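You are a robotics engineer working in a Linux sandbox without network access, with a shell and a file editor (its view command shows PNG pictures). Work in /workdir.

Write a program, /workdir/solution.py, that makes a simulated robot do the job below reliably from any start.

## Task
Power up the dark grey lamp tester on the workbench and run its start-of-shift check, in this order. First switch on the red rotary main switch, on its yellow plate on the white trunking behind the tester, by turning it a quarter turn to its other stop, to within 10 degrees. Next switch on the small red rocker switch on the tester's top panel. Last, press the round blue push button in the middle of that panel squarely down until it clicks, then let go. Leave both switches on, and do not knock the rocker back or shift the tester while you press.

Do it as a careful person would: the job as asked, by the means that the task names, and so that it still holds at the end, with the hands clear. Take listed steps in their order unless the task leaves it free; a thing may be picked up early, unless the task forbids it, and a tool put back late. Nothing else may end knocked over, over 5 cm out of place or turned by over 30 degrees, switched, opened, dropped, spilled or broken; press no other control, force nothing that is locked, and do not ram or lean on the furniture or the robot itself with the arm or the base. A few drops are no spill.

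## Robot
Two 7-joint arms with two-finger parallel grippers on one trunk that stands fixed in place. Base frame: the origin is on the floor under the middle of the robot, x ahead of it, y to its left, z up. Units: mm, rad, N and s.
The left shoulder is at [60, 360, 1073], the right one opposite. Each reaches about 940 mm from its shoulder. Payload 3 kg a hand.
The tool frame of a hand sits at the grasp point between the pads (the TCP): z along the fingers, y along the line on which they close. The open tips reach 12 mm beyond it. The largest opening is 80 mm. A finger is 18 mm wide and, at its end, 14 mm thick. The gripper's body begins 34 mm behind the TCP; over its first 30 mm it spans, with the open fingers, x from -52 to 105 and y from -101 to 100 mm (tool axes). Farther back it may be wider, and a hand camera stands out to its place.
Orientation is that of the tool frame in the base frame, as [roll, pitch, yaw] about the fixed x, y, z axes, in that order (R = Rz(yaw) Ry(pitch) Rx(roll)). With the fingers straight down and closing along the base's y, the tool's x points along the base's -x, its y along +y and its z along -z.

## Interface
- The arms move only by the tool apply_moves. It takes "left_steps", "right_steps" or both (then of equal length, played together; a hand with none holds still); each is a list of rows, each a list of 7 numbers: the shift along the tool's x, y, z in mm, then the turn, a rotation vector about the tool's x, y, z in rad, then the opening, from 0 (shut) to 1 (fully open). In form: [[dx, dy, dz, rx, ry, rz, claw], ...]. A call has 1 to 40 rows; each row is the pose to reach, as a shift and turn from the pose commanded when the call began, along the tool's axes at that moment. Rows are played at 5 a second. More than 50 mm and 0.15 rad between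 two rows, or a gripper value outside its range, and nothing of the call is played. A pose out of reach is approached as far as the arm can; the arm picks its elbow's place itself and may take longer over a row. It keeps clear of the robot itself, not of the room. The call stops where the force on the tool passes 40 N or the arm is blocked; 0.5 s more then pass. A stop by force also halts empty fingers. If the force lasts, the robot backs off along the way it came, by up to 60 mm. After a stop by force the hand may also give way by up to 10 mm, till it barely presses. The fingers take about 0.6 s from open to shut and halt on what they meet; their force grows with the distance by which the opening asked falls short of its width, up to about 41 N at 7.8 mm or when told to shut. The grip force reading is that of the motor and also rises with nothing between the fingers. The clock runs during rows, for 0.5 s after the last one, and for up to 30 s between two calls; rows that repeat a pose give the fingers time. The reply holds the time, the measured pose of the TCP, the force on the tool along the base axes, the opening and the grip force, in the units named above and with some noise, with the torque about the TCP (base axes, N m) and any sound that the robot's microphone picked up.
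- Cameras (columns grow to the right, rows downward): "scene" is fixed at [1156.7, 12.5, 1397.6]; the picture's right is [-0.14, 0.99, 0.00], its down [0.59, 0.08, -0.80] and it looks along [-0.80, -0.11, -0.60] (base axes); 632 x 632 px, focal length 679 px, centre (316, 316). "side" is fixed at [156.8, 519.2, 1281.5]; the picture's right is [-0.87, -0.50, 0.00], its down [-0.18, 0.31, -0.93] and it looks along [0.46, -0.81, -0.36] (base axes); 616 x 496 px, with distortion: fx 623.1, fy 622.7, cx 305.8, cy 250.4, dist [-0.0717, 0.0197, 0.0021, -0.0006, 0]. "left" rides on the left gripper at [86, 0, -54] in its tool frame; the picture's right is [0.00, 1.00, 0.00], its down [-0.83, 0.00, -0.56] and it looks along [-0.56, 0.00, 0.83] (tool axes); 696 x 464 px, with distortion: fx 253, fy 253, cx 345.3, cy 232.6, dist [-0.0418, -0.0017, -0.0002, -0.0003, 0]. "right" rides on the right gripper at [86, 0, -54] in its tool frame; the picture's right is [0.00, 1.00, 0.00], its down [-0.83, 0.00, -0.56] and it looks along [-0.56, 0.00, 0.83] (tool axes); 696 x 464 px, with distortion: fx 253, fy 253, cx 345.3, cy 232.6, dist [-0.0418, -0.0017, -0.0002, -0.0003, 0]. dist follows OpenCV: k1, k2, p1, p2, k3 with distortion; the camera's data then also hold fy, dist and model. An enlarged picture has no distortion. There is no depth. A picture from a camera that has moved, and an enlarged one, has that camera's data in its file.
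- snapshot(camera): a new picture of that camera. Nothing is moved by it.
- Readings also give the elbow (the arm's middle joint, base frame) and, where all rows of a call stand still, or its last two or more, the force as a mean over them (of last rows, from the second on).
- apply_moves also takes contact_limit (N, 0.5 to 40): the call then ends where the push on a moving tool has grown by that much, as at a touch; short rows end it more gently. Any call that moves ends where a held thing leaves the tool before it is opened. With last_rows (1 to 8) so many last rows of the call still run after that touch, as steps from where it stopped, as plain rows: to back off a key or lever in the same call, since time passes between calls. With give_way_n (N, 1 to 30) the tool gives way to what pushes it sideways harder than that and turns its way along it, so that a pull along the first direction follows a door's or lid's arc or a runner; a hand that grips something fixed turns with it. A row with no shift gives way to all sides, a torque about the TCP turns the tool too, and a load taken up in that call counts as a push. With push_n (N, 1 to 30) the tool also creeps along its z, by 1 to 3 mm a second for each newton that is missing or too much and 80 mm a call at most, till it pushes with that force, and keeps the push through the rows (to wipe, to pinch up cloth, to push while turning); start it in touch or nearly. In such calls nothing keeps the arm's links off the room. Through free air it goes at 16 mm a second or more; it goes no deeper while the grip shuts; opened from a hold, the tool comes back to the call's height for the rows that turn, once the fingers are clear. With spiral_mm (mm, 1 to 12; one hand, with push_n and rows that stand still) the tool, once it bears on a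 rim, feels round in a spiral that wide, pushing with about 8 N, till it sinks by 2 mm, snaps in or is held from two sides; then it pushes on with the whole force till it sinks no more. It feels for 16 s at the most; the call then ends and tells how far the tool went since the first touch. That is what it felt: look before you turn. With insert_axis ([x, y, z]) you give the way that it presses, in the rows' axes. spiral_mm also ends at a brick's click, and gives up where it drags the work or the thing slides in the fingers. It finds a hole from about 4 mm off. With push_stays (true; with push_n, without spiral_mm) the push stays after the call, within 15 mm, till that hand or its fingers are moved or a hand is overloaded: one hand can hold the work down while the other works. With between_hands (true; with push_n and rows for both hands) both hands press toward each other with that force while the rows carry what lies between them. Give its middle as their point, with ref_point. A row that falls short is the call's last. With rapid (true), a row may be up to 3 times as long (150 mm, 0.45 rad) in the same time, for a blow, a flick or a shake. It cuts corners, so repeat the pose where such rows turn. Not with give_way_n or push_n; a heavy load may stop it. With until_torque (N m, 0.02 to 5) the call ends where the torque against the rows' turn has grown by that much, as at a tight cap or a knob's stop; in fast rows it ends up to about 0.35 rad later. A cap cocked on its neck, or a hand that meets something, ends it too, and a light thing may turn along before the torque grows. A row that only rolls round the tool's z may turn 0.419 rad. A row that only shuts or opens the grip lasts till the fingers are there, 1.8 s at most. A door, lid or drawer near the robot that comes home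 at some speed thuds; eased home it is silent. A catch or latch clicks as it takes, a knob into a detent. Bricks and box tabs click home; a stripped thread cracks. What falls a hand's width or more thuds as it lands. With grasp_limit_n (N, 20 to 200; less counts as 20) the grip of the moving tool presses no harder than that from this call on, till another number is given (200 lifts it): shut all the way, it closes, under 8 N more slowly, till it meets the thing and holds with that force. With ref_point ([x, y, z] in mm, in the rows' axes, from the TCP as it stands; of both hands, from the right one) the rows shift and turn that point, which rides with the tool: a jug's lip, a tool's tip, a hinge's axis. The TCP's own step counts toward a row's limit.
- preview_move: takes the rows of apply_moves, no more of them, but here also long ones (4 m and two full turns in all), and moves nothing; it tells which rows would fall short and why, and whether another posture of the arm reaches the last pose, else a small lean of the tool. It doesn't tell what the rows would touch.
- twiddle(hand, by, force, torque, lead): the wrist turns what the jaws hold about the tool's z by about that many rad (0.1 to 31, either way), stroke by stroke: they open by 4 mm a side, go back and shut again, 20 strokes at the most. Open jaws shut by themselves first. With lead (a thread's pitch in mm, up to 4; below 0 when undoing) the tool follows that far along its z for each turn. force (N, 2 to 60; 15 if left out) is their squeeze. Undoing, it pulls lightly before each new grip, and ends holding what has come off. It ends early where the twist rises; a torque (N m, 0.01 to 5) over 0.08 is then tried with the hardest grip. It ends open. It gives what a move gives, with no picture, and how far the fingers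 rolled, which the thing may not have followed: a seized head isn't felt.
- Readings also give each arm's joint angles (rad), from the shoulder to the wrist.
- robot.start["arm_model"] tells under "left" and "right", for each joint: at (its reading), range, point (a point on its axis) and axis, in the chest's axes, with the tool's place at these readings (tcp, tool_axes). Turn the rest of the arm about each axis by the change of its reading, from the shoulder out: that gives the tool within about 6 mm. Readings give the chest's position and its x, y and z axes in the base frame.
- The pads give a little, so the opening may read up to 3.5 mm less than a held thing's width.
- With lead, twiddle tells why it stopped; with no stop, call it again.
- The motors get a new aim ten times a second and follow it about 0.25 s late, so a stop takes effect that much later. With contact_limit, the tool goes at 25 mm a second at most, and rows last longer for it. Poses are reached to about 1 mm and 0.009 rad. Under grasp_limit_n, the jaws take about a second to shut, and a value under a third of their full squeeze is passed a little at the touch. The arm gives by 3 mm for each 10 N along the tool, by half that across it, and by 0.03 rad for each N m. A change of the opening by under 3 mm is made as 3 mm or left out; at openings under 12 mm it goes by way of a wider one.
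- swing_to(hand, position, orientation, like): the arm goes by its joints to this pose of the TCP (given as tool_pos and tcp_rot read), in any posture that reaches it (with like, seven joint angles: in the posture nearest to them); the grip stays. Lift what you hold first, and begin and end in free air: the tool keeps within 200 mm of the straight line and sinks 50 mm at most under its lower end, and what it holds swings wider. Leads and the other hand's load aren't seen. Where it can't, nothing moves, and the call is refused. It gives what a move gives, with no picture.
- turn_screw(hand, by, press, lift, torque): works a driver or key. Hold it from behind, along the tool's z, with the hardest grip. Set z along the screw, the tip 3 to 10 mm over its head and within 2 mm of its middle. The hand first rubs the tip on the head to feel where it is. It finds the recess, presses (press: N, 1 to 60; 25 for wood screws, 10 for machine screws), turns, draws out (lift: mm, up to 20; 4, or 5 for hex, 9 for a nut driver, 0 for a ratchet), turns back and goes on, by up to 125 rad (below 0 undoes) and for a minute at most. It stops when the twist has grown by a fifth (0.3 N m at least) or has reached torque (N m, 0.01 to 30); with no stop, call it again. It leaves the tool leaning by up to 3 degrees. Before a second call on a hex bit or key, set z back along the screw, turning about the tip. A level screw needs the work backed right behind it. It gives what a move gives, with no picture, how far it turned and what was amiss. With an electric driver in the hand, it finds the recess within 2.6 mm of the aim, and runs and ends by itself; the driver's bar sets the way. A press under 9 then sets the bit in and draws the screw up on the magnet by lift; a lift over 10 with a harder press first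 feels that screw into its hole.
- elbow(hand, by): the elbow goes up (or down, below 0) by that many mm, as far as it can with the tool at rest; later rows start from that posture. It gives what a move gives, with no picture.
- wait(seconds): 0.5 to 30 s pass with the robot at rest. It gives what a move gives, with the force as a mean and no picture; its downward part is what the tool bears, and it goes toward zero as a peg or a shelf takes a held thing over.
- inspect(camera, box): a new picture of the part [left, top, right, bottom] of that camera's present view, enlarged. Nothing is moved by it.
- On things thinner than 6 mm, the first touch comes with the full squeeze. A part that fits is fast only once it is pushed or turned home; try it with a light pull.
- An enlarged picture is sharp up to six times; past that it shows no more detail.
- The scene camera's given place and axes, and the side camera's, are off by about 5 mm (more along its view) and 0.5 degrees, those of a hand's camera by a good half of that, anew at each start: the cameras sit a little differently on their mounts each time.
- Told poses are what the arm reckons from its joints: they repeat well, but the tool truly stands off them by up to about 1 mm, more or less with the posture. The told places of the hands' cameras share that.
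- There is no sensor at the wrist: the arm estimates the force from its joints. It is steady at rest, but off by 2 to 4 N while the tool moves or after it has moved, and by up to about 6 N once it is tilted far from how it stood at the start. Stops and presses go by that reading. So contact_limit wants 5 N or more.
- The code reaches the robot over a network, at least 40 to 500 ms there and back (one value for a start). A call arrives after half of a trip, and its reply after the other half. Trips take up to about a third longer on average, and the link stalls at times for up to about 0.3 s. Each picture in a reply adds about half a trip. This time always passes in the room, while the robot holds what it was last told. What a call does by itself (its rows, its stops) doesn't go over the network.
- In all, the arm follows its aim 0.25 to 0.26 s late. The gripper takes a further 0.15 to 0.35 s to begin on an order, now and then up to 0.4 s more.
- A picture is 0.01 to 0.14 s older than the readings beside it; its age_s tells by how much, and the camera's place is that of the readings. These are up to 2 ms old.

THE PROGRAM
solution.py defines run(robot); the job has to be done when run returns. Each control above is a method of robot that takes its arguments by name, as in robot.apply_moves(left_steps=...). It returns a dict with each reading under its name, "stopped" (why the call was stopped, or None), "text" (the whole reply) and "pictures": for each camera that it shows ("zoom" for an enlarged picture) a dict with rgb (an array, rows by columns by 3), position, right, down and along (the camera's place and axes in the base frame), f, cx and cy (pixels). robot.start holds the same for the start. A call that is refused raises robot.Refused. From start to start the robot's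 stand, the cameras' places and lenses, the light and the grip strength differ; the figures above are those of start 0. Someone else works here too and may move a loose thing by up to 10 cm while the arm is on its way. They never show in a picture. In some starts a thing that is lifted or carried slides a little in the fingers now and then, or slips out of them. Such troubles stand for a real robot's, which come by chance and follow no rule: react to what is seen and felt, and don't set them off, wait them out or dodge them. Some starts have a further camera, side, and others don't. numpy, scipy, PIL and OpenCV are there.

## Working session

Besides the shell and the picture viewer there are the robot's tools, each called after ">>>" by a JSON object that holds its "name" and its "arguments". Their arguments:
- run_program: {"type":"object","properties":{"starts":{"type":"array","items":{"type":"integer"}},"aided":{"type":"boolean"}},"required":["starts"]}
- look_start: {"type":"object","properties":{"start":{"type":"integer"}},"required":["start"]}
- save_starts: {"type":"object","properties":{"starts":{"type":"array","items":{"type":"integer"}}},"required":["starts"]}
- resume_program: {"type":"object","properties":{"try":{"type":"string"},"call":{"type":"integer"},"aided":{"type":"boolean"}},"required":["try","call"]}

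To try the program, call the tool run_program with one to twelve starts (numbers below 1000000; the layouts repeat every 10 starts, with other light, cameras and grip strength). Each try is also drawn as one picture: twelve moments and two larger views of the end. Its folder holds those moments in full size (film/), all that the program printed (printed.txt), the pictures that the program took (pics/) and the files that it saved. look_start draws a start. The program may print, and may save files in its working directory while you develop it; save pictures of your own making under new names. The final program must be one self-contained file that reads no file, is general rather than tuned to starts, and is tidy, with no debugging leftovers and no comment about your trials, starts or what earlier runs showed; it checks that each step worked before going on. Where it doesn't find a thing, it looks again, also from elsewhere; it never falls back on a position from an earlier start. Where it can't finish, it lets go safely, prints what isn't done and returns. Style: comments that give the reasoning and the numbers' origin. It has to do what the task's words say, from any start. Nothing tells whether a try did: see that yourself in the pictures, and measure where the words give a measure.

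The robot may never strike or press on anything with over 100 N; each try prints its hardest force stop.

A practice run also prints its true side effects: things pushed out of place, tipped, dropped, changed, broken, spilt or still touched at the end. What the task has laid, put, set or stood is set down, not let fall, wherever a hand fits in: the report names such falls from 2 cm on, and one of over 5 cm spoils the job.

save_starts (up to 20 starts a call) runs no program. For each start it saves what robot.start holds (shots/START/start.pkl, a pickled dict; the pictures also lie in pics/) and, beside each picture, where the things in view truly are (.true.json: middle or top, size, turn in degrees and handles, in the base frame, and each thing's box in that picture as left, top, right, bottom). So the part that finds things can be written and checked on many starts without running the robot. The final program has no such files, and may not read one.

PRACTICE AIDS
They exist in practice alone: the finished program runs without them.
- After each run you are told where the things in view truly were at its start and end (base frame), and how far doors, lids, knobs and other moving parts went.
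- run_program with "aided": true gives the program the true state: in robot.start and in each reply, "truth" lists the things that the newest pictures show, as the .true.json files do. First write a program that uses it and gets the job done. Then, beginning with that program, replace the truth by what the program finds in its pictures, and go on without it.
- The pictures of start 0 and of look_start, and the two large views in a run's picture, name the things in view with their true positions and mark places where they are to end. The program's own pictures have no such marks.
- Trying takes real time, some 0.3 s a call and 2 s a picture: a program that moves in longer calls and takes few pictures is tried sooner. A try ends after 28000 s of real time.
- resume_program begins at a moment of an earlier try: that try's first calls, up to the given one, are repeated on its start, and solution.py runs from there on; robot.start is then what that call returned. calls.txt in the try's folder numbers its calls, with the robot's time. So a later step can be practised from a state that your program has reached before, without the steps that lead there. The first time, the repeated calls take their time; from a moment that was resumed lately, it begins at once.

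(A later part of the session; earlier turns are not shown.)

View /tmp/m_scene.png

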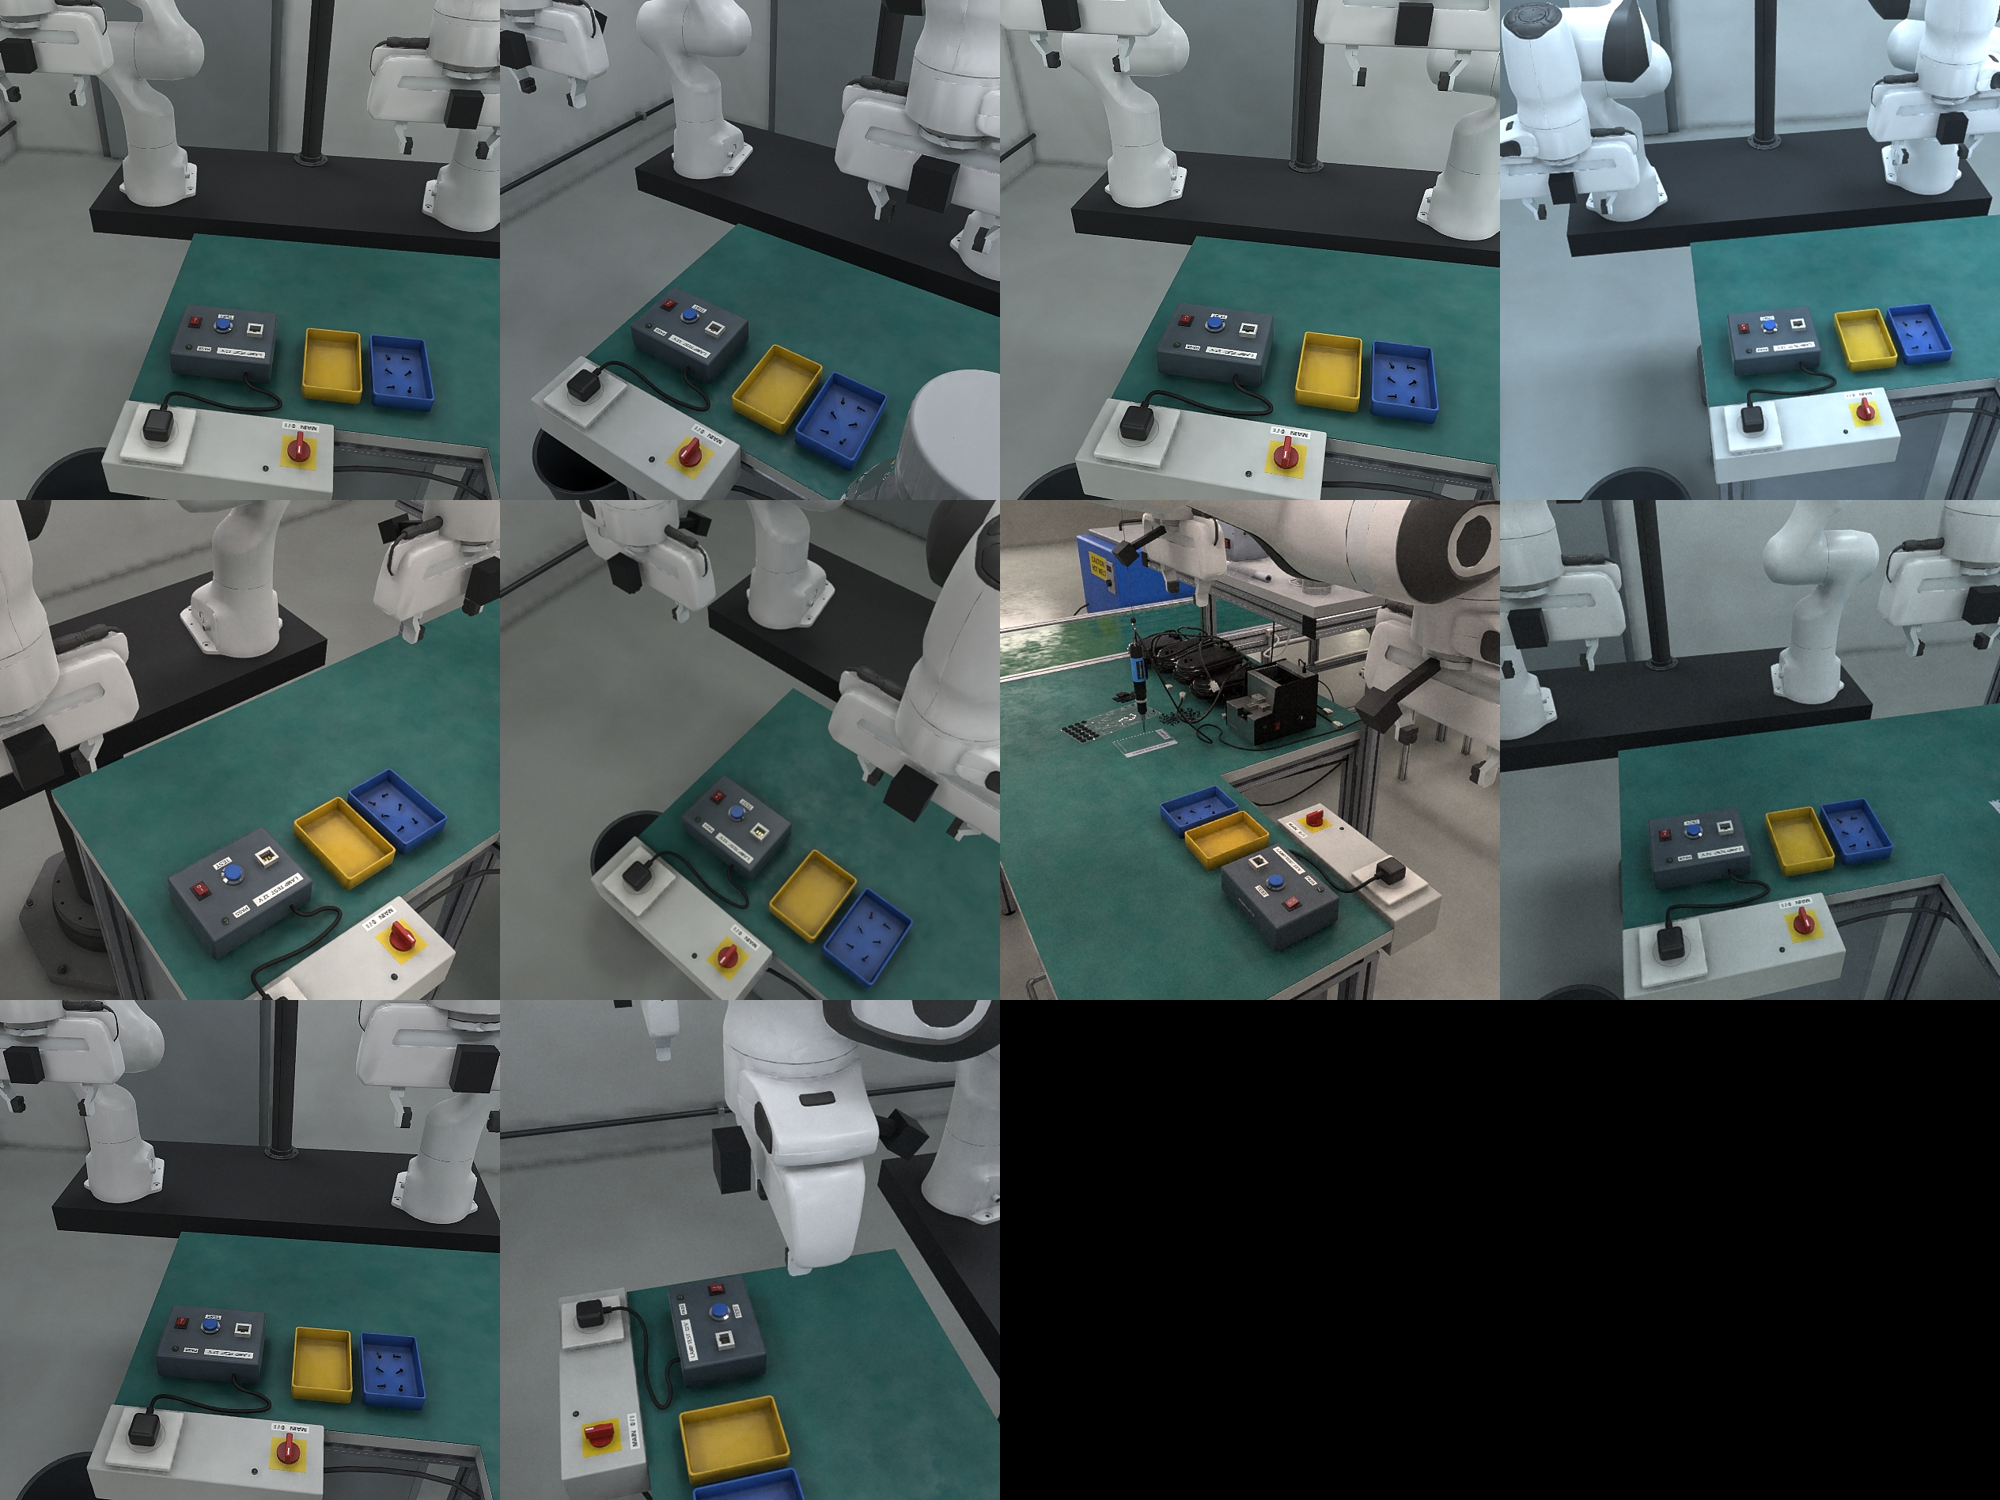

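View /tmp/m_left.png

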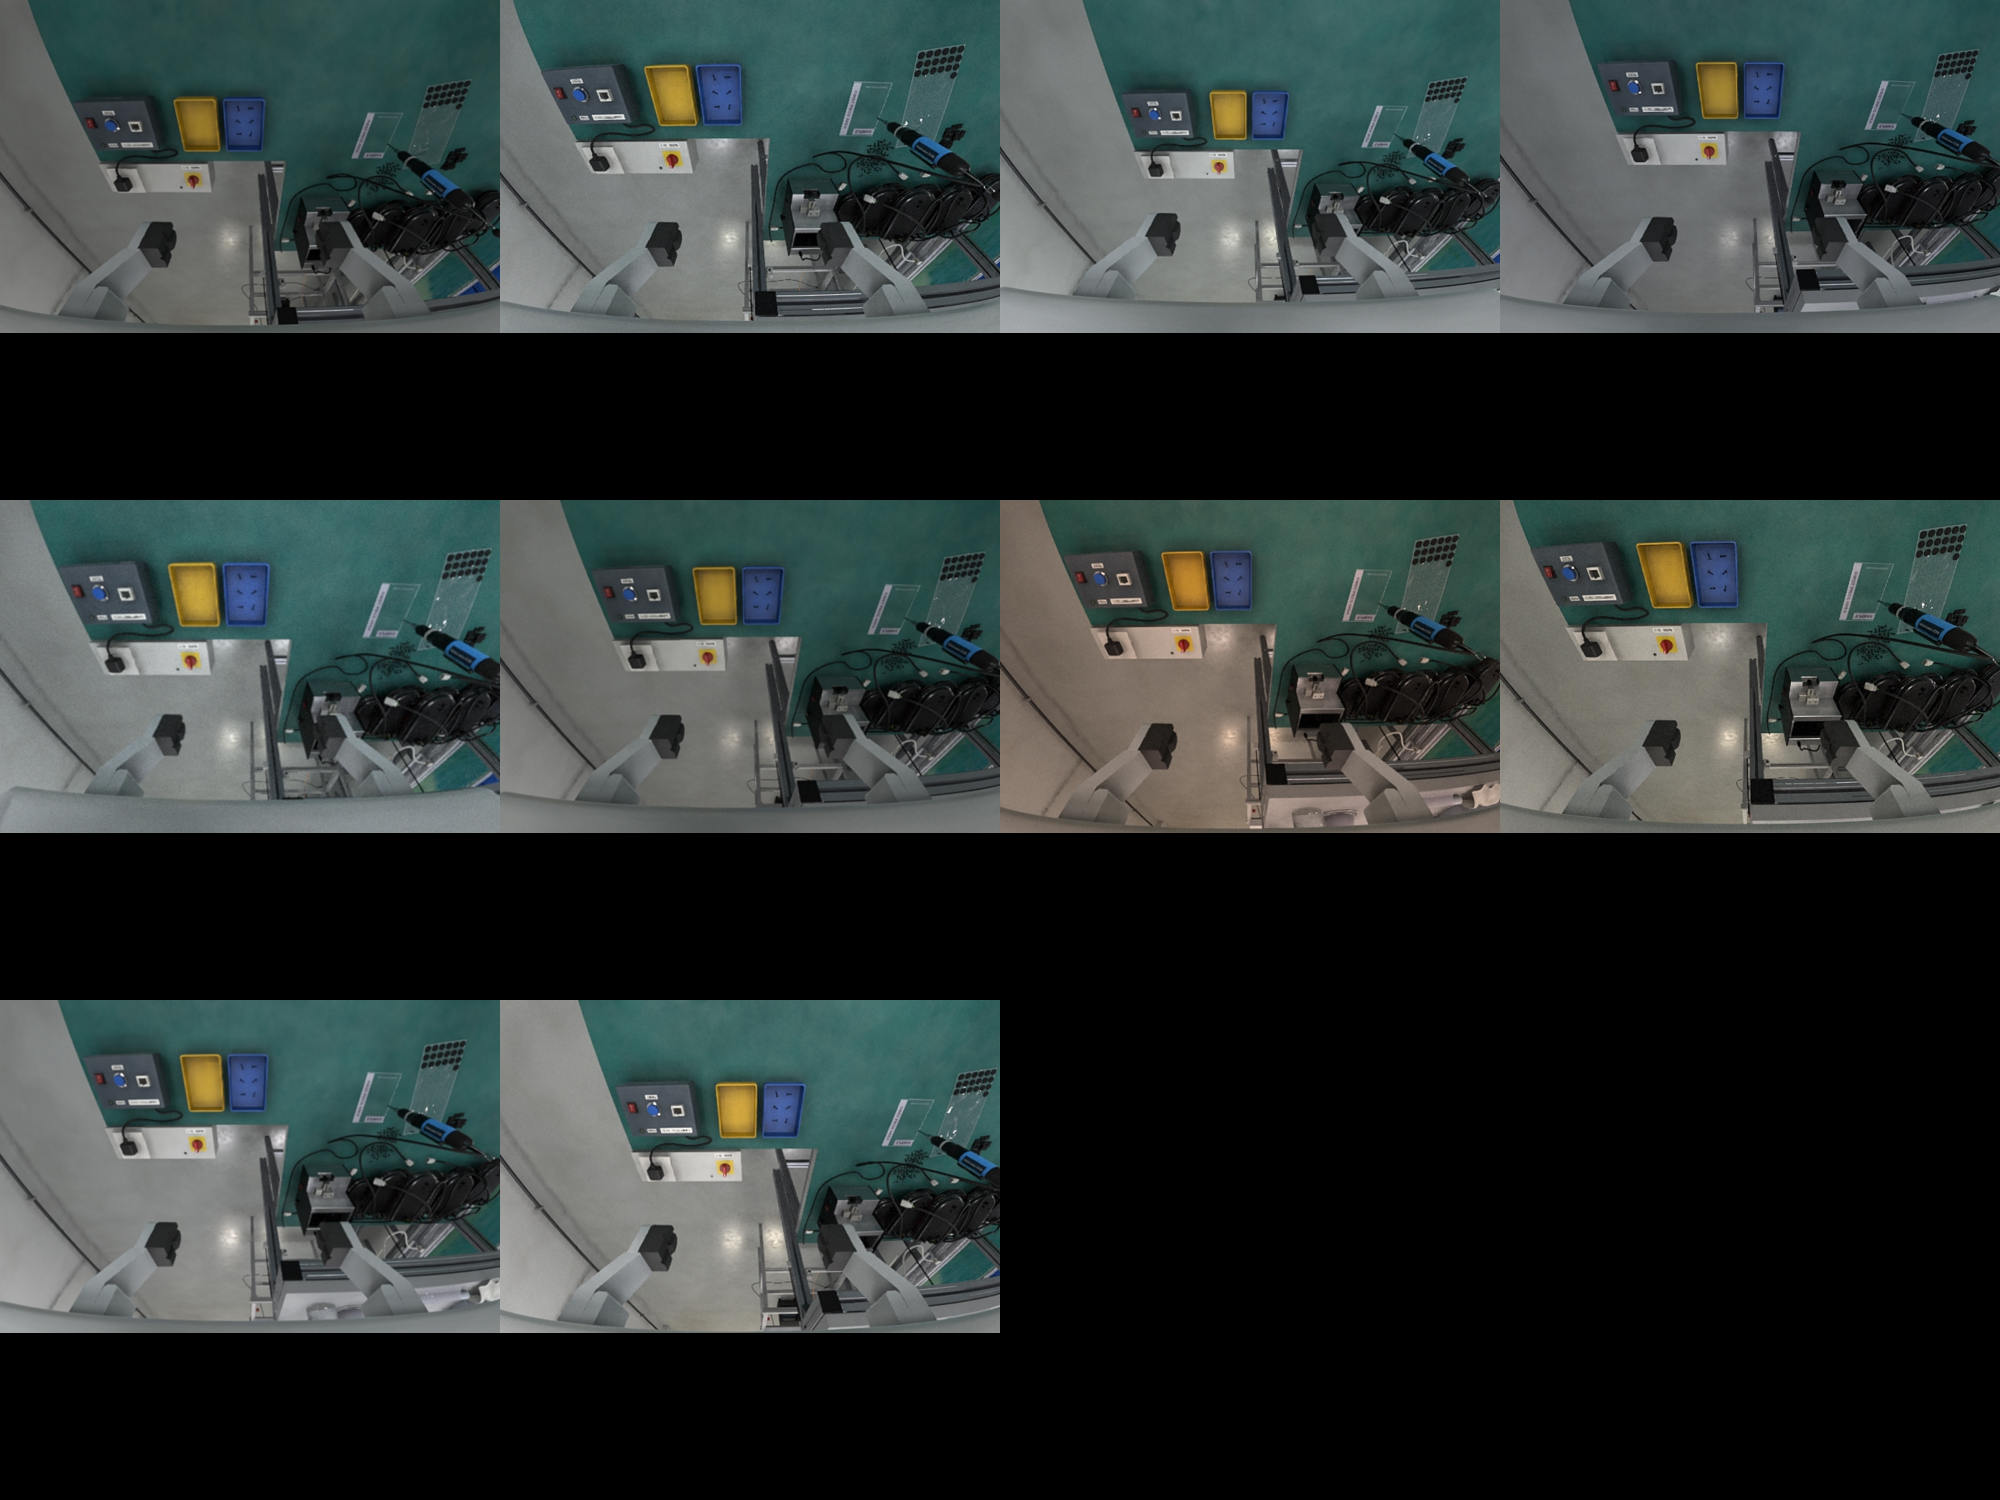

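```bash
cd /workdir; python3 -c "
import json,glob,pickle
for i in range(20):
    T={}
    for f in glob.glob(f'shots/{i}/pics/*.true.json'):
        for t in json.load(open(f))['things']: T[t['name']]=t
    s=pickle.load(open(f'shots/{i}/start.pkl','rb'))
    print(i, list(s['pictures']), s['left_tool_pos'], s['right_tool_pos'], s['chest position'])
    for n in ['red main switch','tester switch','blue test button','lamp tester']:
        t=dict(T.get(n,{})); t.pop('box',None); t.pop('moves',None);print('   ',*t.values())
    print('   ',[ (n,T[n]['centre']) for n in T if n not in ['red main switch','tester switch','blue test button','lamp tester','black screw']]) if i<10 else None
"
```

```text
0 ['scene', 'right', 'left', 'side'] [517.9, 170.6, 1110.2] [482.1, -360.5, 1133.9] [-0.1, 0.1, 1073.1]
    red main switch [741.0, 25.0, 781.0] [[741.0, 25.0, 787.0]] [0.0, 0.0, -1.0] [741.0, 25.0, 772.0] 0.0 [0.0, 90.0]
    tester switch [563.0, -150.0, 814.0] [[562.0, -150.0, 816.0]] [0.0, 1.0, 0.0] [563.0, -150.0, 813.0] -12.0 [-12.0, 12.0]
    blue test button [567.0, -105.0, 816.0] [[567.0, -105.0, 821.0]] [0.0, 0.0, -1.0] -0.0 [0.0, 4.0]
    lamp tester [575.0, -100.0, 789.0] [150.0, 110.0, 58.0] -90.0 0 [760.0, 818.0]
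    [('blue parts tray', [585.0, 165.0, 774.0]), ('yellow parts tray', [585.0, 65.0, 774.0]), ('driver start lever', [647.0, 507.0, 927.0]), ('electric screwdriver', [633.0, 520.0, 944.0]), ('tester cord', [669.0, -79.0, 772.0])]
1 ['scene', 'right', 'left', 'side'] [583.0, 323.2, 1118.5] [585.5, -190.5, 1144.1] [-0.0, 0.0, 1073.2]
    red main switch [741.0, 125.0, 781.0] [[741.0, 125.0, 787.0]] [0.0, 0.0, -1.0] [741.0, 125.0, 772.0] 0.0 [0.0, 90.0]
    tester switch [563.0, -50.0, 814.0] [[562.0, -50.0, 816.0]] [0.0, 1.0, 0.0] [563.0, -50.0, 813.0] -12.0 [-12.0, 12.0]
    blue test button [567.0, -5.0, 816.0] [[567.0, -5.0, 821.0]] [0.0, 0.0, -1.0] -0.0 [0.0, 4.0]
    lamp tester [575.0, 0.0, 789.0] [150.0, 110.0, 58.0] -90.0 0 [760.0, 818.0]
    [('driver start lever', [647.0, 607.0, 927.0]), ('blue parts tray', [585.0, 265.0, 774.0]), ('electric screwdriver', [633.0, 620.0, 944.0]), ('yellow parts tray', [585.0, 165.0, 774.0]), ('water bottle', [955.0, 416.0, 1200.0]), ('tester plug', [742.0, -60.0, 785.0])]
2 ['scene', 'right', 'left', 'side'] [517.9, 160.4, 1169.7] [495.9, -229.3, 1164.1] [0.0, -0.1, 1073.0]
    red main switch [741.0, 75.0, 781.0] [[741.0, 75.0, 787.0]] [0.0, 0.0, -1.0] [741.0, 75.0, 772.0] 0.0 [0.0, 90.0]
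    tester switch [563.0, -100.0, 814.0] [[562.0, -100.0, 816.0]] [0.0, 1.0, 0.0] [563.0, -100.0, 813.0] -12.0 [-12.0, 12.0]
    blue test button [567.0, -55.0, 816.0] [[567.0, -55.0, 821.0]] [0.0, 0.0, -1.0] -0.0 [0.0, 4.0]
    lamp tester [575.0, -50.0, 789.0] [150.0, 110.0, 58.0] -90.0 0 [760.0, 818.0]
    [('yellow parts tray', [585.0, 115.0, 774.0]), ('blue parts tray', [585.0, 215.0, 774.0])]
3 ['scene', 'right', 'left', 'side'] [582.0, 129.1, 1158.3] [561.2, -395.4, 1099.7] [0.1, -0.1, 1073.1]
    red main switch [741.0, 25.0, 781.0] [[741.0, 25.0, 787.0]] [0.0, 0.0, -1.0] [741.0, 25.0, 772.0] 0.0 [0.0, 90.0]
    tester switch [563.0, -150.0, 814.0] [[562.0, -150.0, 816.0]] [0.0, 1.0, 0.0] [563.0, -150.0, 813.0] -12.0 [-12.0, 12.0]
    blue test button [567.0, -105.0, 816.0] [[567.0, -105.0, 821.0]] [0.0, 0.0, -1.0] -0.0 [0.0, 4.0]
    lamp tester [575.0, -100.0, 789.0] [150.0, 110.0, 58.0] -90.0 0 [760.0, 818.0]
    [('blue parts tray', [585.0, 165.0, 774.0]), ('yellow parts tray', [585.0, 65.0, 774.0]), ('water bottle', [955.0, 316.0, 1200.0]), ('tester plug', [742.0, -160.0, 785.0]), ('tester cord', [669.0, -79.0, 772.0]), ('driver start lever', [647.0, 508.0, 927.0])]
4 ['scene', 'right', 'left', 'side'] [585.1, 270.7, 1098.0] [556.2, -198.3, 1090.2] [0.1, -0.1, 1073.0]
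    red main switch [741.0, 125.0, 781.0] [[741.0, 125.0, 787.0]] [0.0, 0.0, -1.0] [741.0, 125.0, 772.0] 0.0 [0.0, 90.0]
    tester switch [563.0, -50.0, 814.0] [[562.0, -50.0, 816.0]] [0.0, 1.0, 0.0] [563.0, -50.0, 813.0] -12.0 [-12.0, 12.0]
    blue test button [567.0, -5.0, 816.0] [[567.0, -5.0, 821.0]] [0.0, 0.0, -1.0] -0.0 [0.0, 4.0]
    lamp tester [575.0, 0.0, 789.0] [150.0, 110.0, 58.0] -90.0 0 [760.0, 818.0]
    [('blue parts tray', [585.0, 265.0, 774.0]), ('yellow parts tray', [585.0, 165.0, 774.0]), ('tester plug', [742.0, -60.0, 785.0]), ('driver start lever', [647.0, 607.0, 927.0]), ('electric screwdriver', [633.0, 620.0, 944.0]), ('tester cord', [669.0, 21.0, 772.0]), ('water bottle', [955.0, 416.0, 1200.0]), ('screwdriver cord', [823.0, 483.0, 801.0])]
5 ['scene', 'right', 'left', 'side'] [573.0, 186.4, 1137.2] [500.4, -252.6, 1106.7] [-0.0, 0.0, 1072.9]
    red main switch [741.0, 75.0, 781.0] [[741.0, 75.0, 787.0]] [0.0, 0.0, -1.0] [741.0, 75.0, 772.0] 0.0 [0.0, 90.0]
    tester switch [563.0, -100.0, 814.0] [[562.0, -100.0, 816.0]] [0.0, 1.0, 0.0] [563.0, -100.0, 813.0] -12.0 [-12.0, 12.0]
    blue test button [567.0, -55.0, 816.0] [[567.0, -55.0, 821.0]] [0.0, 0.0, -1.0] -0.0 [0.0, 4.0]
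    lamp tester [575.0, -50.0, 789.0] [150.0, 110.0, 58.0] -90.0 0 [760.0, 818.0]
    [('blue parts tray', [585.0, 215.0, 774.0]), ('yellow parts tray', [585.0, 115.0, 774.0]), ('tester plug', [742.0, -110.0, 785.0]), ('driver start lever', [647.0, 558.0, 927.0]), ('tester cord', [669.0, -29.0, 772.0]), ('electric screwdriver', [633.0, 570.0, 944.0])]
6 ['scene', 'right', 'left', 'side'] [601.0, 198.4, 1164.7] [609.3, -316.9, 1118.1] [0.0, 0.0, 1073.0]
    red main switch [741.0, 25.0, 781.0] [[741.0, 25.0, 787.0]] [0.0, 0.0, -1.0] [741.0, 25.0, 772.0] 0.0 [0.0, 90.0]
    tester switch [563.0, -150.0, 814.0] [[562.0, -150.0, 816.0]] [0.0, 1.0, 0.0] [563.0, -150.0, 813.0] -12.0 [-12.0, 12.0]
    blue test button [567.0, -105.0, 816.0] [[567.0, -105.0, 821.0]] [0.0, 0.0, -1.0] -0.0 [0.0, 4.0]
    lamp tester [575.0, -100.0, 789.0] [150.0, 110.0, 58.0] -90.0 0 [760.0, 818.0]
    [('water bottle', [955.0, 316.0, 1200.0]), ('tester plug', [742.0, -160.0, 785.0]), ('driver start lever', [647.0, 507.0, 927.0]), ('blue parts tray', [585.0, 165.0, 774.0]), ('electric screwdriver', [633.0, 520.0, 944.0]), ('yellow parts tray', [585.0, 65.0, 774.0]), ('tester cord', [669.0, -79.0, 772.0])]
7 ['scene', 'right', 'left', 'side'] [616.5, 330.6, 1126.9] [536.4, -163.4, 1109.4] [-0.1, -0.1, 1073.1]
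    red main switch [741.0, 125.0, 781.0] [[741.0, 125.0, 787.0]] [0.0, 0.0, -1.0] [741.0, 125.0, 772.0] 0.0 [0.0, 90.0]
    tester switch [563.0, -50.0, 814.0] [[562.0, -50.0, 816.0]] [0.0, 1.0, 0.0] [563.0, -50.0, 813.0] -12.0 [-12.0, 12.0]
    blue test button [567.0, -5.0, 816.0] [[567.0, -5.0, 821.0]] [0.0, 0.0, -1.0] -0.0 [0.0, 4.0]
    lamp tester [575.0, 0.0, 789.0] [150.0, 110.0, 58.0] -90.0 0 [760.0, 818.0]
    [('driver start lever', [647.0, 607.0, 927.0]), ('direction switch', [639.0, 636.0, 971.0]), ('electric screwdriver', [633.0, 620.0, 944.0]), ('blue parts tray', [585.0, 265.0, 774.0]), ('tester plug', [742.0, -60.0, 785.0]), ('yellow parts tray', [585.0, 165.0, 774.0]), ('tester cord', [669.0, 21.0, 772.0]), ('torque ring', [632.0, 618.0, 834.0]), ('screwdriver cord', [823.0, 483.0, 801.0]), ('feeder switch', [871.0, 428.0, 800.0]), ('white film roll', [920.0, 632.0, 1096.0]), ('driver bit', [632.0, 617.0, 805.0])]
8 ['scene', 'right', 'left', 'side'] [596.8, 216.3, 1172.3] [507.0, -260.2, 1128.7] [0.0, -0.0, 1073.1]
    red main switch [741.0, 75.0, 781.0] [[741.0, 75.0, 787.0]] [0.0, 0.0, -1.0] [741.0, 75.0, 772.0] 0.0 [0.0, 90.0]
    tester switch [563.0, -100.0, 814.0] [[562.0, -100.0, 816.0]] [0.0, 1.0, 0.0] [563.0, -100.0, 813.0] -12.0 [-12.0, 12.0]
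    blue test button [567.0, -55.0, 816.0] [[567.0, -55.0, 821.0]] [0.0, 0.0, -1.0] -0.0 [0.0, 4.0]
    lamp tester [575.0, -50.0, 789.0] [150.0, 110.0, 58.0] -90.0 0 [760.0, 818.0]
    [('water bottle', [955.0, 366.0, 1200.0]), ('blue parts tray', [585.0, 215.0, 774.0]), ('yellow parts tray', [585.0, 115.0, 774.0]), ('driver start lever', [647.0, 557.0, 927.0]), ('tester plug', [742.0, -110.0, 785.0]), ('electric screwdriver', [633.0, 570.0, 944.0])]
9 ['scene', 'right', 'left', 'side'] [545.8, 87.7, 1135.0] [593.3, -354.3, 1102.1] [-0.1, -0.0, 1072.8]
    red main switch [741.0, 25.0, 781.0] [[741.0, 25.0, 787.0]] [0.0, 0.0, -1.0] [741.0, 25.0, 772.0] 0.0 [0.0, 90.0]
    tester switch [563.0, -150.0, 814.0] [[562.0, -150.0, 816.0]] [0.0, 1.0, 0.0] [563.0, -150.0, 813.0] -12.0 [-12.0, 12.0]
    blue test button [567.0, -105.0, 816.0] [[567.0, -105.0, 821.0]] [0.0, 0.0, -1.0] -0.0 [0.0, 4.0]
    lamp tester [575.0, -100.0, 789.0] [150.0, 110.0, 58.0] -90.0 0 [760.0, 818.0]
    [('yellow parts tray', [585.0, 65.0, 774.0]), ('blue parts tray', [585.0, 165.0, 774.0]), ('tester plug', [742.0, -160.0, 785.0]), ('tester cord', [669.0, -79.0, 772.0])]
10 ['scene', 'right', 'left', 'side'] [556.7, 103.6, 1116.1] [419.1, -298.9, 1069.4] [0.2, 0.1, 1073.0]
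    red main switch [741.0, 25.0, 781.0] [[741.0, 25.0, 787.0]] [0.0, 0.0, -1.0] [741.0, 25.0, 772.0] 0.0 [0.0, 90.0]
    tester switch [563.0, -150.0, 814.0] [[562.0, -150.0, 816.0]] [0.0, 1.0, 0.0] [563.0, -150.0, 813.0] -12.0 [-12.0, 12.0]
    blue test button [567.0, -105.0, 816.0] [[567.0, -105.0, 821.0]] [0.0, 0.0, -1.0] -0.0 [0.0, 4.0]
    lamp tester [575.0, -100.0, 789.0] [150.0, 110.0, 58.0] -90.0 0 [760.0, 818.0]
11 ['scene', 'right', 'left', 'side'] [559.3, 203.7, 1151.2] [496.5, -227.4, 1161.5] [-0.0, 0.1, 1072.9]
    red main switch [741.0, 125.0, 781.0] [[741.0, 125.0, 787.0]] [0.0, 0.0, -1.0] [741.0, 125.0, 772.0] 0.0 [0.0, 90.0]
    tester switch [563.0, -50.0, 814.0] [[562.0, -50.0, 816.0]] [0.0, 1.0, 0.0] [563.0, -50.0, 813.0] -12.0 [-12.0, 12.0]
    blue test button [567.0, -5.0, 816.0] [[567.0, -5.0, 821.0]] [0.0, 0.0, -1.0] -0.0 [0.0, 4.0]
    lamp tester [575.0, 0.0, 789.0] [150.0, 110.0, 58.0] -90.0 0 [760.0, 818.0]
12 ['scene', 'right', 'left', 'side'] [642.3, 207.7, 1082.4] [519.9, -270.6, 1101.1] [0.2, 0.2, 1073.0]
    red main switch [741.0, 75.0, 781.0] [[741.0, 75.0, 787.0]] [0.0, 0.0, -1.0] [741.0, 75.0, 772.0] 0.0 [0.0, 90.0]
    tester switch [563.0, -100.0, 814.0] [[562.0, -100.0, 816.0]] [0.0, 1.0, 0.0] [563.0, -100.0, 813.0] -12.0 [-12.0, 12.0]
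    blue test button [567.0, -55.0, 816.0] [[567.0, -55.0, 821.0]] [0.0, 0.0, -1.0] -0.0 [0.0, 4.0]
    lamp tester [575.0, -50.0, 789.0] [150.0, 110.0, 58.0] -90.0 0 [760.0, 818.0]
13 ['scene', 'right', 'left', 'side'] [532.6, 182.1, 1131.6] [543.7, -342.5, 1115.7] [-0.0, 0.2, 1073.0]
    red main switch [741.0, 25.0, 781.0] [[741.0, 25.0, 787.0]] [0.0, 0.0, -1.0] [741.0, 25.0, 772.0] 0.0 [0.0, 90.0]
    tester switch [563.0, -150.0, 814.0] [[562.0, -150.0, 816.0]] [0.0, 1.0, 0.0] [563.0, -150.0, 813.0] -12.0 [-12.0, 12.0]
    blue test button [567.0, -105.0, 816.0] [[567.0, -105.0, 821.0]] [0.0, 0.0, -1.0] -0.0 [0.0, 4.0]
    lamp tester [575.0, -100.0, 789.0] [150.0, 110.0, 58.0] -90.0 0 [760.0, 818.0]
14 ['scene', 'right', 'left', 'side'] [628.0, 285.5, 1072.3] [478.2, -216.9, 1161.0] [0.0, -0.0, 1073.1]
    red main switch [741.0, 125.0, 781.0] [[741.0, 125.0, 787.0]] [0.0, 0.0, -1.0] [741.0, 125.0, 772.0] 0.0 [0.0, 90.0]
    tester switch [563.0, -50.0, 814.0] [[562.0, -50.0, 816.0]] [0.0, 1.0, 0.0] [563.0, -50.0, 813.0] -12.0 [-12.0, 12.0]
    blue test button [567.0, -5.0, 816.0] [[567.0, -5.0, 821.0]] [0.0, 0.0, -1.0] -0.0 [0.0, 4.0]
    lamp tester [575.0, 0.0, 789.0] [150.0, 110.0, 58.0] -90.0 0 [760.0, 818.0]
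15 ['scene', 'right', 'left', 'side'] [654.9, 227.8, 1171.9] [514.3, -284.3, 1162.3] [-0.1, 0.1, 1072.9]
    red main switch [741.0, 75.0, 781.0] [[741.0, 75.0, 787.0]] [0.0, 0.0, -1.0] [741.0, 75.0, 772.0] 0.0 [0.0, 90.0]
    tester switch [563.0, -100.0, 814.0] [[562.0, -100.0, 816.0]] [0.0, 1.0, 0.0] [563.0, -100.0, 813.0] -12.0 [-12.0, 12.0]
    blue test button [567.0, -55.0, 816.0] [[567.0, -55.0, 821.0]] [0.0, 0.0, -1.0] -0.0 [0.0, 4.0]
    lamp tester [575.0, -50.0, 789.0] [150.0, 110.0, 58.0] -90.0 0 [760.0, 818.0]
16 ['scene', 'right', 'left', 'side'] [617.6, 210.1, 1074.5] [531.1, -305.9, 1125.8] [0.0, 0.0, 1073.0]
    red main switch [741.0, 25.0, 781.0] [[741.0, 25.0, 787.0]] [0.0, 0.0, -1.0] [741.0, 25.0, 772.0] 0.0 [0.0, 90.0]
    tester switch [563.0, -150.0, 814.0] [[562.0, -150.0, 816.0]] [0.0, 1.0, 0.0] [563.0, -150.0, 813.0] -12.0 [-12.0, 12.0]
    blue test button [567.0, -105.0, 816.0] [[567.0, -105.0, 821.0]] [0.0, 0.0, -1.0] -0.0 [0.0, 4.0]
    lamp tester [575.0, -100.0, 789.0] [150.0, 110.0, 58.0] -90.0 0 [760.0, 818.0]
17 ['scene', 'right', 'left', 'side'] [566.8, 222.0, 1173.5] [639.1, -247.2, 1090.5] [-0.1, -0.2, 1073.1]
    red main switch [741.0, 125.0, 781.0] [[741.0, 125.0, 787.0]] [0.0, 0.0, -1.0] [741.0, 125.0, 772.0] 0.0 [0.0, 90.0]
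    tester switch [563.0, -50.0, 814.0] [[562.0, -50.0, 816.0]] [0.0, 1.0, 0.0] [563.0, -50.0, 813.0] -12.0 [-12.0, 12.0]
    blue test button [567.0, -5.0, 816.0] [[567.0, -5.0, 821.0]] [0.0, 0.0, -1.0] -0.0 [0.0, 4.0]
    lamp tester [575.0, 0.0, 789.0] [150.0, 110.0, 58.0] -90.0 0 [760.0, 818.0]
18 ['scene', 'right', 'left', 'side'] [578.3, 160.2, 1137.8] [548.4, -310.3, 1164.6] [0.0, 0.0, 1073.1]
    red main switch [741.0, 75.0, 781.0] [[741.0, 75.0, 787.0]] [0.0, 0.0, -1.0] [741.0, 75.0, 772.0] 0.0 [0.0, 90.0]
    tester switch [563.0, -100.0, 814.0] [[562.0, -100.0, 816.0]] [0.0, 1.0, 0.0] [563.0, -100.0, 813.0] -12.0 [-12.0, 12.0]
    blue test button [567.0, -55.0, 816.0] [[567.0, -55.0, 821.0]] [0.0, 0.0, -1.0] -0.0 [0.0, 4.0]
    lamp tester [575.0, -50.0, 789.0] [150.0, 110.0, 58.0] -90.0 0 [760.0, 818.0]
19 ['scene', 'right', 'left', 'side'] [646.6, 210.1, 1112.0] [561.2, -297.4, 1103.5] [0.1, -0.0, 1073.1]
    red main switch [741.0, 25.0, 781.0] [[741.0, 25.0, 787.0]] [0.0, 0.0, -1.0] [741.0, 25.0, 772.0] 0.0 [0.0, 90.0]
    tester switch [563.0, -150.0, 814.0] [[562.0, -150.0, 816.0]] [0.0, 1.0, 0.0] [563.0, -150.0, 813.0] -12.0 [-12.0, 12.0]
    blue test button [567.0, -105.0, 816.0] [[567.0, -105.0, 821.0]] [0.0, 0.0, -1.0] -0.0 [0.0, 4.0]
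    lamp tester [575.0, -100.0, 789.0] [150.0, 110.0, 58.0] -90.0 0 [760.0, 818.0]
```

```bash
mkdir -p /workdir/dev; cd /workdir; cat > dev/lib0.py <<'EOF'
import numpy as np, pickle
from scipy.spatial.transform import Rotation as Rot
DOWN = np.diag([-1.0, 1.0, -1.0])
def Rz(a): return Rot.from_euler('z', a).as_matrix()
def Ry(a): return Rot.from_euler('y', a).as_matrix()
def Rx(a): return Rot.from_euler('x', a).as_matrix()
class Arm:
    def __init__(s, robot, hand):
        s.robot, s.hand, s.last = robot, hand, robot.start
        s.claw = min(1.0, robot.start[hand+'_opening']/80)
    @property
    def p(s): return np.array(s.last[s.hand+'_tool_pos'], float)
    @property
    def R(s): return Rot.from_euler('xyz', s.last[s.hand+'_tcp_rot']).as_matrix()
    @property
    def F(s): return np.array(s.last[s.hand+'_force'], float)
    def rows(s, rows, **kw):
        s.last = s.robot.apply_moves(**{s.hand+'_steps': [list(map(float,r)) for r in rows]}, **kw)
        return s.last
    def go(s, p, R=None, claw=None, step=35, hold=1, **kw):
        if claw is not None: s.claw = claw
        R = s.R if R is None else R
        d = s.R.T @ (np.array(p)-s.p); w = Rot.from_matrix(s.R.T@R).as_rotvec()
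        n = int(max(1, np.ceil(np.linalg.norm(d)/step), np.ceil(np.linalg.norm(w)/0.12)))
        rows = [[*(d*k/n), *(w*k/n), s.claw] for k in range(1,n+1)]
        return s.rows(rows+[rows[-1]]*hold, **kw)
def proj(pic, P):
    d = np.array(P)-pic['position']; z = d@pic['along']
    x, y = d@pic['right']/z, d@pic['down']/z
    if 'dist' in pic:
        k=pic['dist']; r2=x*x+y*y; g=1+k[0]*r2+k[1]*r2*r2
        x,y=x*g,y*g
    return np.array([pic['cx']+pic['f']*x, pic['cy']+pic.get('fy',pic['f'])*y])
def brief(r, hand):
    return ' | '.join(l for l in r['text'].split('\n') if not l.startswith(('chest', 'right' if hand=='left' else 'left', hand+'_elbow')))
EOF
cat dev/lib0.py > solution.py; cat >> solution.py <<'EOF'
def run(robot):
    T = {t['name']: t for t in robot.start['truth']['things']} if isinstance(robot.start['truth'], dict) else {t['name']: t for t in robot.start['truth']}
    print(list(T))
    a = Arm(robot, 'left')
    log = []
    def look(name, P, half):
        r = robot.snapshot(camera='left'); pic = r['pictures']['left']
        u = proj(pic, P)
        z = robot.inspect(camera='left', box=[int(u[0]-half), int(u[1]-half), int(u[0]+half), int(u[1]+half)])
        zp = z['pictures']['zoom']
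        print(name, u, {k:(v if k!='rgb' else v.shape) for k,v in zp.items()}, z['text'])
        log.append((name, a.last, r, z))
    K = np.array(T['red main switch']['handles'][0]); B = np.array(T['blue test button']['handles'][0]); S = np.array(T['tester switch']['handles'][0])
    r = a.go(K+[0,0,200], DOWN); print(r['text'], list(r['pictures']), list(r))
    r = a.go(K+[0,0,70], DOWN); print(brief(r,'left')); look('knob0', K, 50)
    r = a.go(K+[0,0,70], Rz(-np.pi/2)@DOWN); print(brief(r,'left')); look('knob-90', K, 50)
    r = a.go(K+[0,0,90], DOWN); 
    r = a.go(B+[0,0,70], DOWN); print(brief(r,'left')); look('btn0', B, 40)
    r = a.go(S+[0,0,70], DOWN); print(brief(r,'left')); look('rock0', S, 30)
    r = a.go(S+[0,0,60], Rz(-np.pi/2)@DOWN, claw=0); print(brief(r,'left')); look('rock-90', S, 30); look('btn-90', B, 40)
    look('tips', a.p, 60)
    pickle.dump(log, open('log.pkl','wb'))
EOF
```

```text
(no output)
```

>>> {"name": "run_program", "arguments": {"starts": [0], "aided": true}}

```text
start 0: the program ran to its end; ended at 22 s after 21 calls; force stops 0; side effects: none; picture: runs/002_start0/film.png
truly, at the start (base frame, mm): red main switch middle [741.0, 25.0, 781.0], turned to 0.0 degrees (shut 0.0, open 90.0); tester switch middle [563.0, -150.0, 814.0], turned to -12.0 degrees (shut -12.0, open 12.0); blue test button middle [567.0, -105.0, 816.0], slid to -0.0 (shut 0.0, open 4.0); black screw middle [550.0, 152.0, 766.0], turned 109.0 degrees; blue parts tray middle [585.0, 165.0, 774.0], turned -90.0 degrees; black screw middle [580.0, 180.0, 766.0], turned -142.0 degrees; black screw middle [580.0, 152.0, 766.0], turned -33.0 degrees; black screw middle [610.0, 152.0, 766.0], turned -176.0 degrees; black screw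 middle [610.0, 180.0, 766.0], turned 75.0 degrees; yellow parts tray middle [585.0, 65.0, 774.0], turned -90.0 degrees; driver start lever middle [647.0, 507.0, 927.0], turned to -0.0 degrees (shut 0.0, open 4.0); electric screwdriver middle [633.0, 520.0, 944.0], turned -95.0 degrees; lamp tester middle [575.0, -100.0, 789.0], turned -90.0 degrees; tester cord middle [669.0, -79.0, 772.0]
truly, at the end (base frame, mm): red main switch middle [741.0, 25.0, 781.0], turned to 0.0 degrees (shut 0.0, open 90.0); tester switch middle [563.0, -150.0, 814.0], turned to -12.0 degrees (shut -12.0, open 12.0); blue test button middle [567.0, -105.0, 816.0], slid to -0.0 (shut 0.0, open 4.0); lamp tester middle [575.0, -100.0, 789.0], turned -90.0 degrees; tester cord middle [669.0, -79.0, 772.0]; tester plug middle [742.0, -160.0, 785.0], turned -90.0 degrees; yellow parts tray middle [585.0, 65.0, 774.0], turned -90.0 degrees; black screw middle [580.0, 152.0, 766.0], turned -33.0 degrees; black screw middle [550.0, 152.0, 766.0], turned 109.0 degrees; black screw middle [610.0, 152.0, 766.0], turned -176.0 degrees; blue parts tray middle [585.0, 165.0, 774.0], turned -90.0 degrees; black screw middle [580.0, 180.0, 766.0], turned -142.0 degrees; black screw middle [610.0, 180.0, 766.0], turned 75.0 degrees
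truly, parts that move: red main switch turns from 0 (shut) to 90 (open) degrees: 0 at the start, 0 to 0 on the way, 0 at the end; tester switch turns from -12 (shut) to 12 (open) degrees: -12 at the start, -12 to -12 on the way, -12 at the end; blue test button slides from 0 (shut) to 4 (open) mm: -0 at the start, -0 to -0 on the way, -0 at the end; driver start lever turns from 0 (shut) to 4 (open) degrees: -0 at the start, -0 to -0 on the way, -0 at the end; feeder switch turns from -12 (shut) to 12 (open) degrees: -12 at the start, -12 to -12 on the way, -12 at the end; feeder speed knob turns from 0 (shut) to 180 (open) degrees: 0 at the start, 0 to 0 on the way, 0 at the end
 0.2 | left_joint angles: [0.63, 0.634, 0.133, 1.637, -0.106, 0.878, 0.805] | left joints allow a turn about the tool's z of: [4.887, -1.745]
btn0 [346.01916492 236.61746836] {'position': array([ 480.4, -105.4,  944.1]), 'right': array([1.7e-03, 1.0e+00, 8.0e-04]), 'down': array([ 0.8271, -0.0018,  0.5621]), 'along': array([ 5.621e-01, -3.000e-04, -8.271e-01]), 'f': 1451.5, 'cx': 343.9, 'cy': 210.0, 'age_s': 0.024, 'rgb': (460, 696, 3)} 5.74 times; it has an f, cx and cy of its own
clock: 16.6 | left_tool_pos: [562.0, -149.2, 886.2] | left_tcp_rot: [3.14, 0.0, 3.142] | left_force: [0.7, 0.4, -1.1] | left_moment: [-0.11, 0.14, 0.04] | left_opening: 80.1 | left_grip_force: 0.0 | left_joint angles: [0.684, 0.724, 0.136, 1.491, -0.115, 0.935, 0.855] | left joints allow a turn about the tool's z of: [4.887, -1.571]
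rock0 [346.08576547 235.37067751] {'position': array([ 475. , -150.5,  940.5]), 'right': array([0.0017, 1.    , 0.0011]), 'down': array([ 0.827 , -0.0019,  0.5622]), 'along': array([ 5.622e-01, -1.000e-04, -8.270e-01]), 'f': 1935.4, 'cx': 342.6, 'cy': 211.7, 'age_s': 0.032, 'rgb': (460, 696, 3)} 7.65 times; it has an f, cx and cy of its own
clock: 20.6 | left_tool_pos: [561.7, -150.7, 876.0] | left_tcp_rot: [3.14, 0.002, 1.574] | left_force: [2.2, -1.3, -0.9] | left_moment: [0.0, 0.18, -0.05] | left_opening: 0.0 | left_grip_force: 32.2 | left_joint angles: [0.476, 0.782, 0.407, 1.484, -0.351, 0.946, -0.585] | left joints allow a turn about the tool's z of: [3.316, -3.142]
rock-90 [346.48228861 243.46489209] {'position': array([561. , -64.8, 930. ]), 'right': array([1.0e+00, 3.1e-03, 9.0e-04]), 'down': array([ 0.002 , -0.826 ,  0.5637]), 'along': array([ 0.0025, -0.5637, -0.826 ]), 'f': 1935.4, 'cx': 342.6, 'cy': 150.2, 'age_s': 0.032, 'rgb': (460, 696, 3)} 7.65 times; it has an f, cx and cy of its own
btn-90 [358.2082081  169.63027696] {'position': array([561. , -64.7, 930. ]), 'right': array([1.    , 0.0034, 0.001 ]), 'down': array([ 0.0022, -0.826 ,  0.5637]), 'along': array([ 0.0027, -0.5637, -0.826 ]), 'f': 1437.8, 'cx': 274.6, 'cy': 593.8, 'age_s': 0.02, 'rgb': (460, 696, 3)} 5.68 times; it has an f, cx and cy of its own
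tips [346.25337304 342.05925003] {'position': array([561. , -64.7, 930. ]), 'right': array([1.    , 0.0034, 0.001 ]), 'down': array([ 0.0022, -0.826 ,  0.5637]), 'along': array([ 0.0028, -0.5637, -0.826 ]), 'f': 938.8, 'cx': 345.0, 'cy': -183.8, 'age_s': 0.018, 'rgb': (460, 696, 3)} 3.71 times; it has an f, cx and cy of its own
```

```bash
cd /workdir/runs/002_start0; ls . pics; cat calls.txt | cut -c1-200 | head -30; head -c 3500 printed.txt
```

```text
.:
calls.txt
film
film.png
log.pkl
pics
printed.txt
solution.py

pics:
000_left.json
000_left.png
000_right.json
000_right.png
000_scene.json
000_scene.png
000_side.json
000_side.png
003_left.json
003_left.png
004_zoom.json
004_zoom.png
007_left.json
007_left.png
008_zoom.json
008_zoom.png
012_left.json
012_left.png
013_zoom.json
013_zoom.png
015_left.json
015_left.png
016_zoom.json
016_zoom.png
019_left.json
019_left.png
020_zoom.json
020_zoom.png
021_left.json
021_left.png
022_zoom.json
022_zoom.png
023_left.json
023_left.png
024_zoom.json
024_zoom.png
1 2.8 s apply_moves
2 4.4 s apply_moves
3 4.5 s snapshot
4 4.9 s inspect
5 8.6 s apply_moves
6 8.7 s snapshot
7 8.9 s inspect
8 12.6 s apply_moves
9 14.9 s apply_moves
10 15.0 s snapshot
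11 15.2 s inspect
12 16.6 s apply_moves
13 16.7 s snapshot
14 16.9 s inspect
15 20.6 s apply_moves
16 20.8 s snapshot
17 21.0 s inspect
18 21.2 s snapshot
19 21.4 s inspect
20 21.6 s snapshot
21 21.9 s inspect
['red main switch', 'tester switch', 'blue test button', 'black screw', 'blue parts tray', 'yellow parts tray', 'driver start lever', 'electric screwdriver', 'lamp tester', 'tester cord']
clock: 2.8
left_tool_pos: [741.3, 25.7, 987.4]
left_tcp_rot: [3.142, 0.0, 3.14]
left_force: [0.5, -0.2, -0.6]
left_moment: [-0.06, 0.12, -0.03]
left_opening: 80.1
left_grip_force: 0.0
left_joint angles: [0.387, 0.782, 0.11, 1.119, -0.082, 1.246, 0.49]
left_elbow: [317.0, 244.9, 1239.0]
right_tool_pos: [482.1, -360.5, 1134.0]
right_tcp_rot: [3.141, 0.0, -3.142]
right_force: [-1.2, 2.0, -1.4]
right_moment: [-0.14, -0.25, -0.01]
right_opening: 80.1
right_grip_force: 0.1
right_joint angles: [0.037, -0.424, -0.033, 2.344, -0.016, 1.222, 0.012]
right_elbow: [5.0, -365.1, 1395.0]
left joints allow a turn about the tool's z of: [4.363, -1.745]
chest position: [-0.1, 0.1, 1073.1]
chest axes: [[1.0, -0.0001, 0.0], [0.0001, 1.0, 0.0], [0.0, 0.0, 1.0]] [] ['stopped', 'text', 'clock', 'left_tool_pos', 'left_tcp_rot', 'left_force', 'left_moment', 'left_opening', 'left_grip_force', 'left_joint angles', 'left_elbow', 'right_tool_pos', 'right_tcp_rot', 'right_force', 'right_moment', 'right_opening', 'right_grip_force', 'right_joint angles', 'right_elbow', "left joints allow a turn about the tool's z of", 'chest position', 'chest axes', 'truth', 'pictures']
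clock: 4.4 | left_tool_pos: [740.5, 25.0, 856.0] | left_tcp_rot: [3.142, 0.0, 3.14] | left_force: [0.6, 0.4, 1.3] | left_moment: [-0.11, 0.09, -0.09] | left_opening: 80.1 | left_grip_force: 0.1 | left_joint angles: [0.391, 0.925, 0.098, 1.21, -0.093, 1.011, 0.499] | left joints allow a turn about the tool's z of: [4.363, -1.745]
knob0 [346.7511015  237.60044871] {'position': array([653.6,  24.4, 910.7]), 'right': array([ 1.8e-03,  1.0e+00, -9.0e-04]), 'down': array([ 0.8277, -0.001 ,  0.5611]), 'along': array([ 0.5611, -0.0018, -0.8277]), 'f': 1159.7, 'cx': 344.7, 'cy': 209.3, 'age_s': 0.028, 'rgb': (460, 696, 3)} 4.58 times; it has an f, cx and cy of its own
clock: 8.6 | left_tool_pos: [741.4, 24.7, 857.6] | left_tcp_rot: [-3.138, -0.003, 1.574] | left_force: [0.6, -0.8, -0.7] | left_moment: [-0.1, 0.17, 0.03] | left_opening: 80.1 | left_grip_force: 0.0 | left_joint angles: [0.229, 0.963, 0.353, 1.187, -0.335, 1.052, -0.962] | left joints allow a turn about the tool's z of: [2.793, -3.316]
knob-90 [346.37234126 233.45620476] {'position': array([740.8, 110.3, 912.1]), 'right': array([ 1.    ,  0.0032, -0.0051]), 'down': array([ 0.0055, -0.8284,  0.5601]), 'along': array([-0.0025, -0.5601, -0.8284]), 'f': 1159.7, 'cx': 344.7, 'cy': 228.0, 'age_s': 0.031, 'rgb': (460, 696, 3)} 4.58 times; it has an f, cx and cy of its own
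clock: 14.9 | left_tool_pos: [566.9, -105.4, 889.9] | left_tcp_rot: [3.14, 0.002, 3.142] | left_force: [1.3, 0.7, -0.6] | left_moment: [-0.13, 0.12, -0.02] | left_opening: 80.1 | left_grip_force: 0.2 | left_joint angles: [0.63, 0.634, 0.133, 1.637, -0.106, 0.878, 0.805] | left joints allow a turn about the tool's z of: [4.887, -1.745]
btn0 [346.01916492 236.61746836] {'position': array([ 480.4, -105.4,  944.1]), 'right': array([1.7e-03, 1.0e+00, 8.0e-04]), 'down': array([ 0.8271, -0.0018,  0.5621]), 'along': array([ 5.621e-01, -3.000e-04, -8.271e-01]), 'f': 1451.5, 'cx': 343.9, 'cy': 210.0, 'age_s': 0.024, 'rgb': (460, 696, 3)} 5.74 times; it has an f, cx and cy of its own
clock: 16.6 | left_tool_pos: [562.0, -149.2, 886.2] | left_tcp_rot: [3.14, 0.0, 3.142] | left_force: [0.7, 0.4, -1.1] | left_momen
```

```bash
cd /workdir/runs/002_start0/pics; python3 -c "
from PIL import Image
n=['004_zoom','008_zoom','013_zoom','016_zoom','020_zoom','022_zoom','024_zoom','019_left','012_left']
W=Image.new('RGB',(696*3,464*3))
for i,f in enumerate(n): W.paste(Image.open(f+'.png'),((i%3)*696,(i//3)*464))
W.save('/tmp/a.png')"
```

```text
(no output)
```

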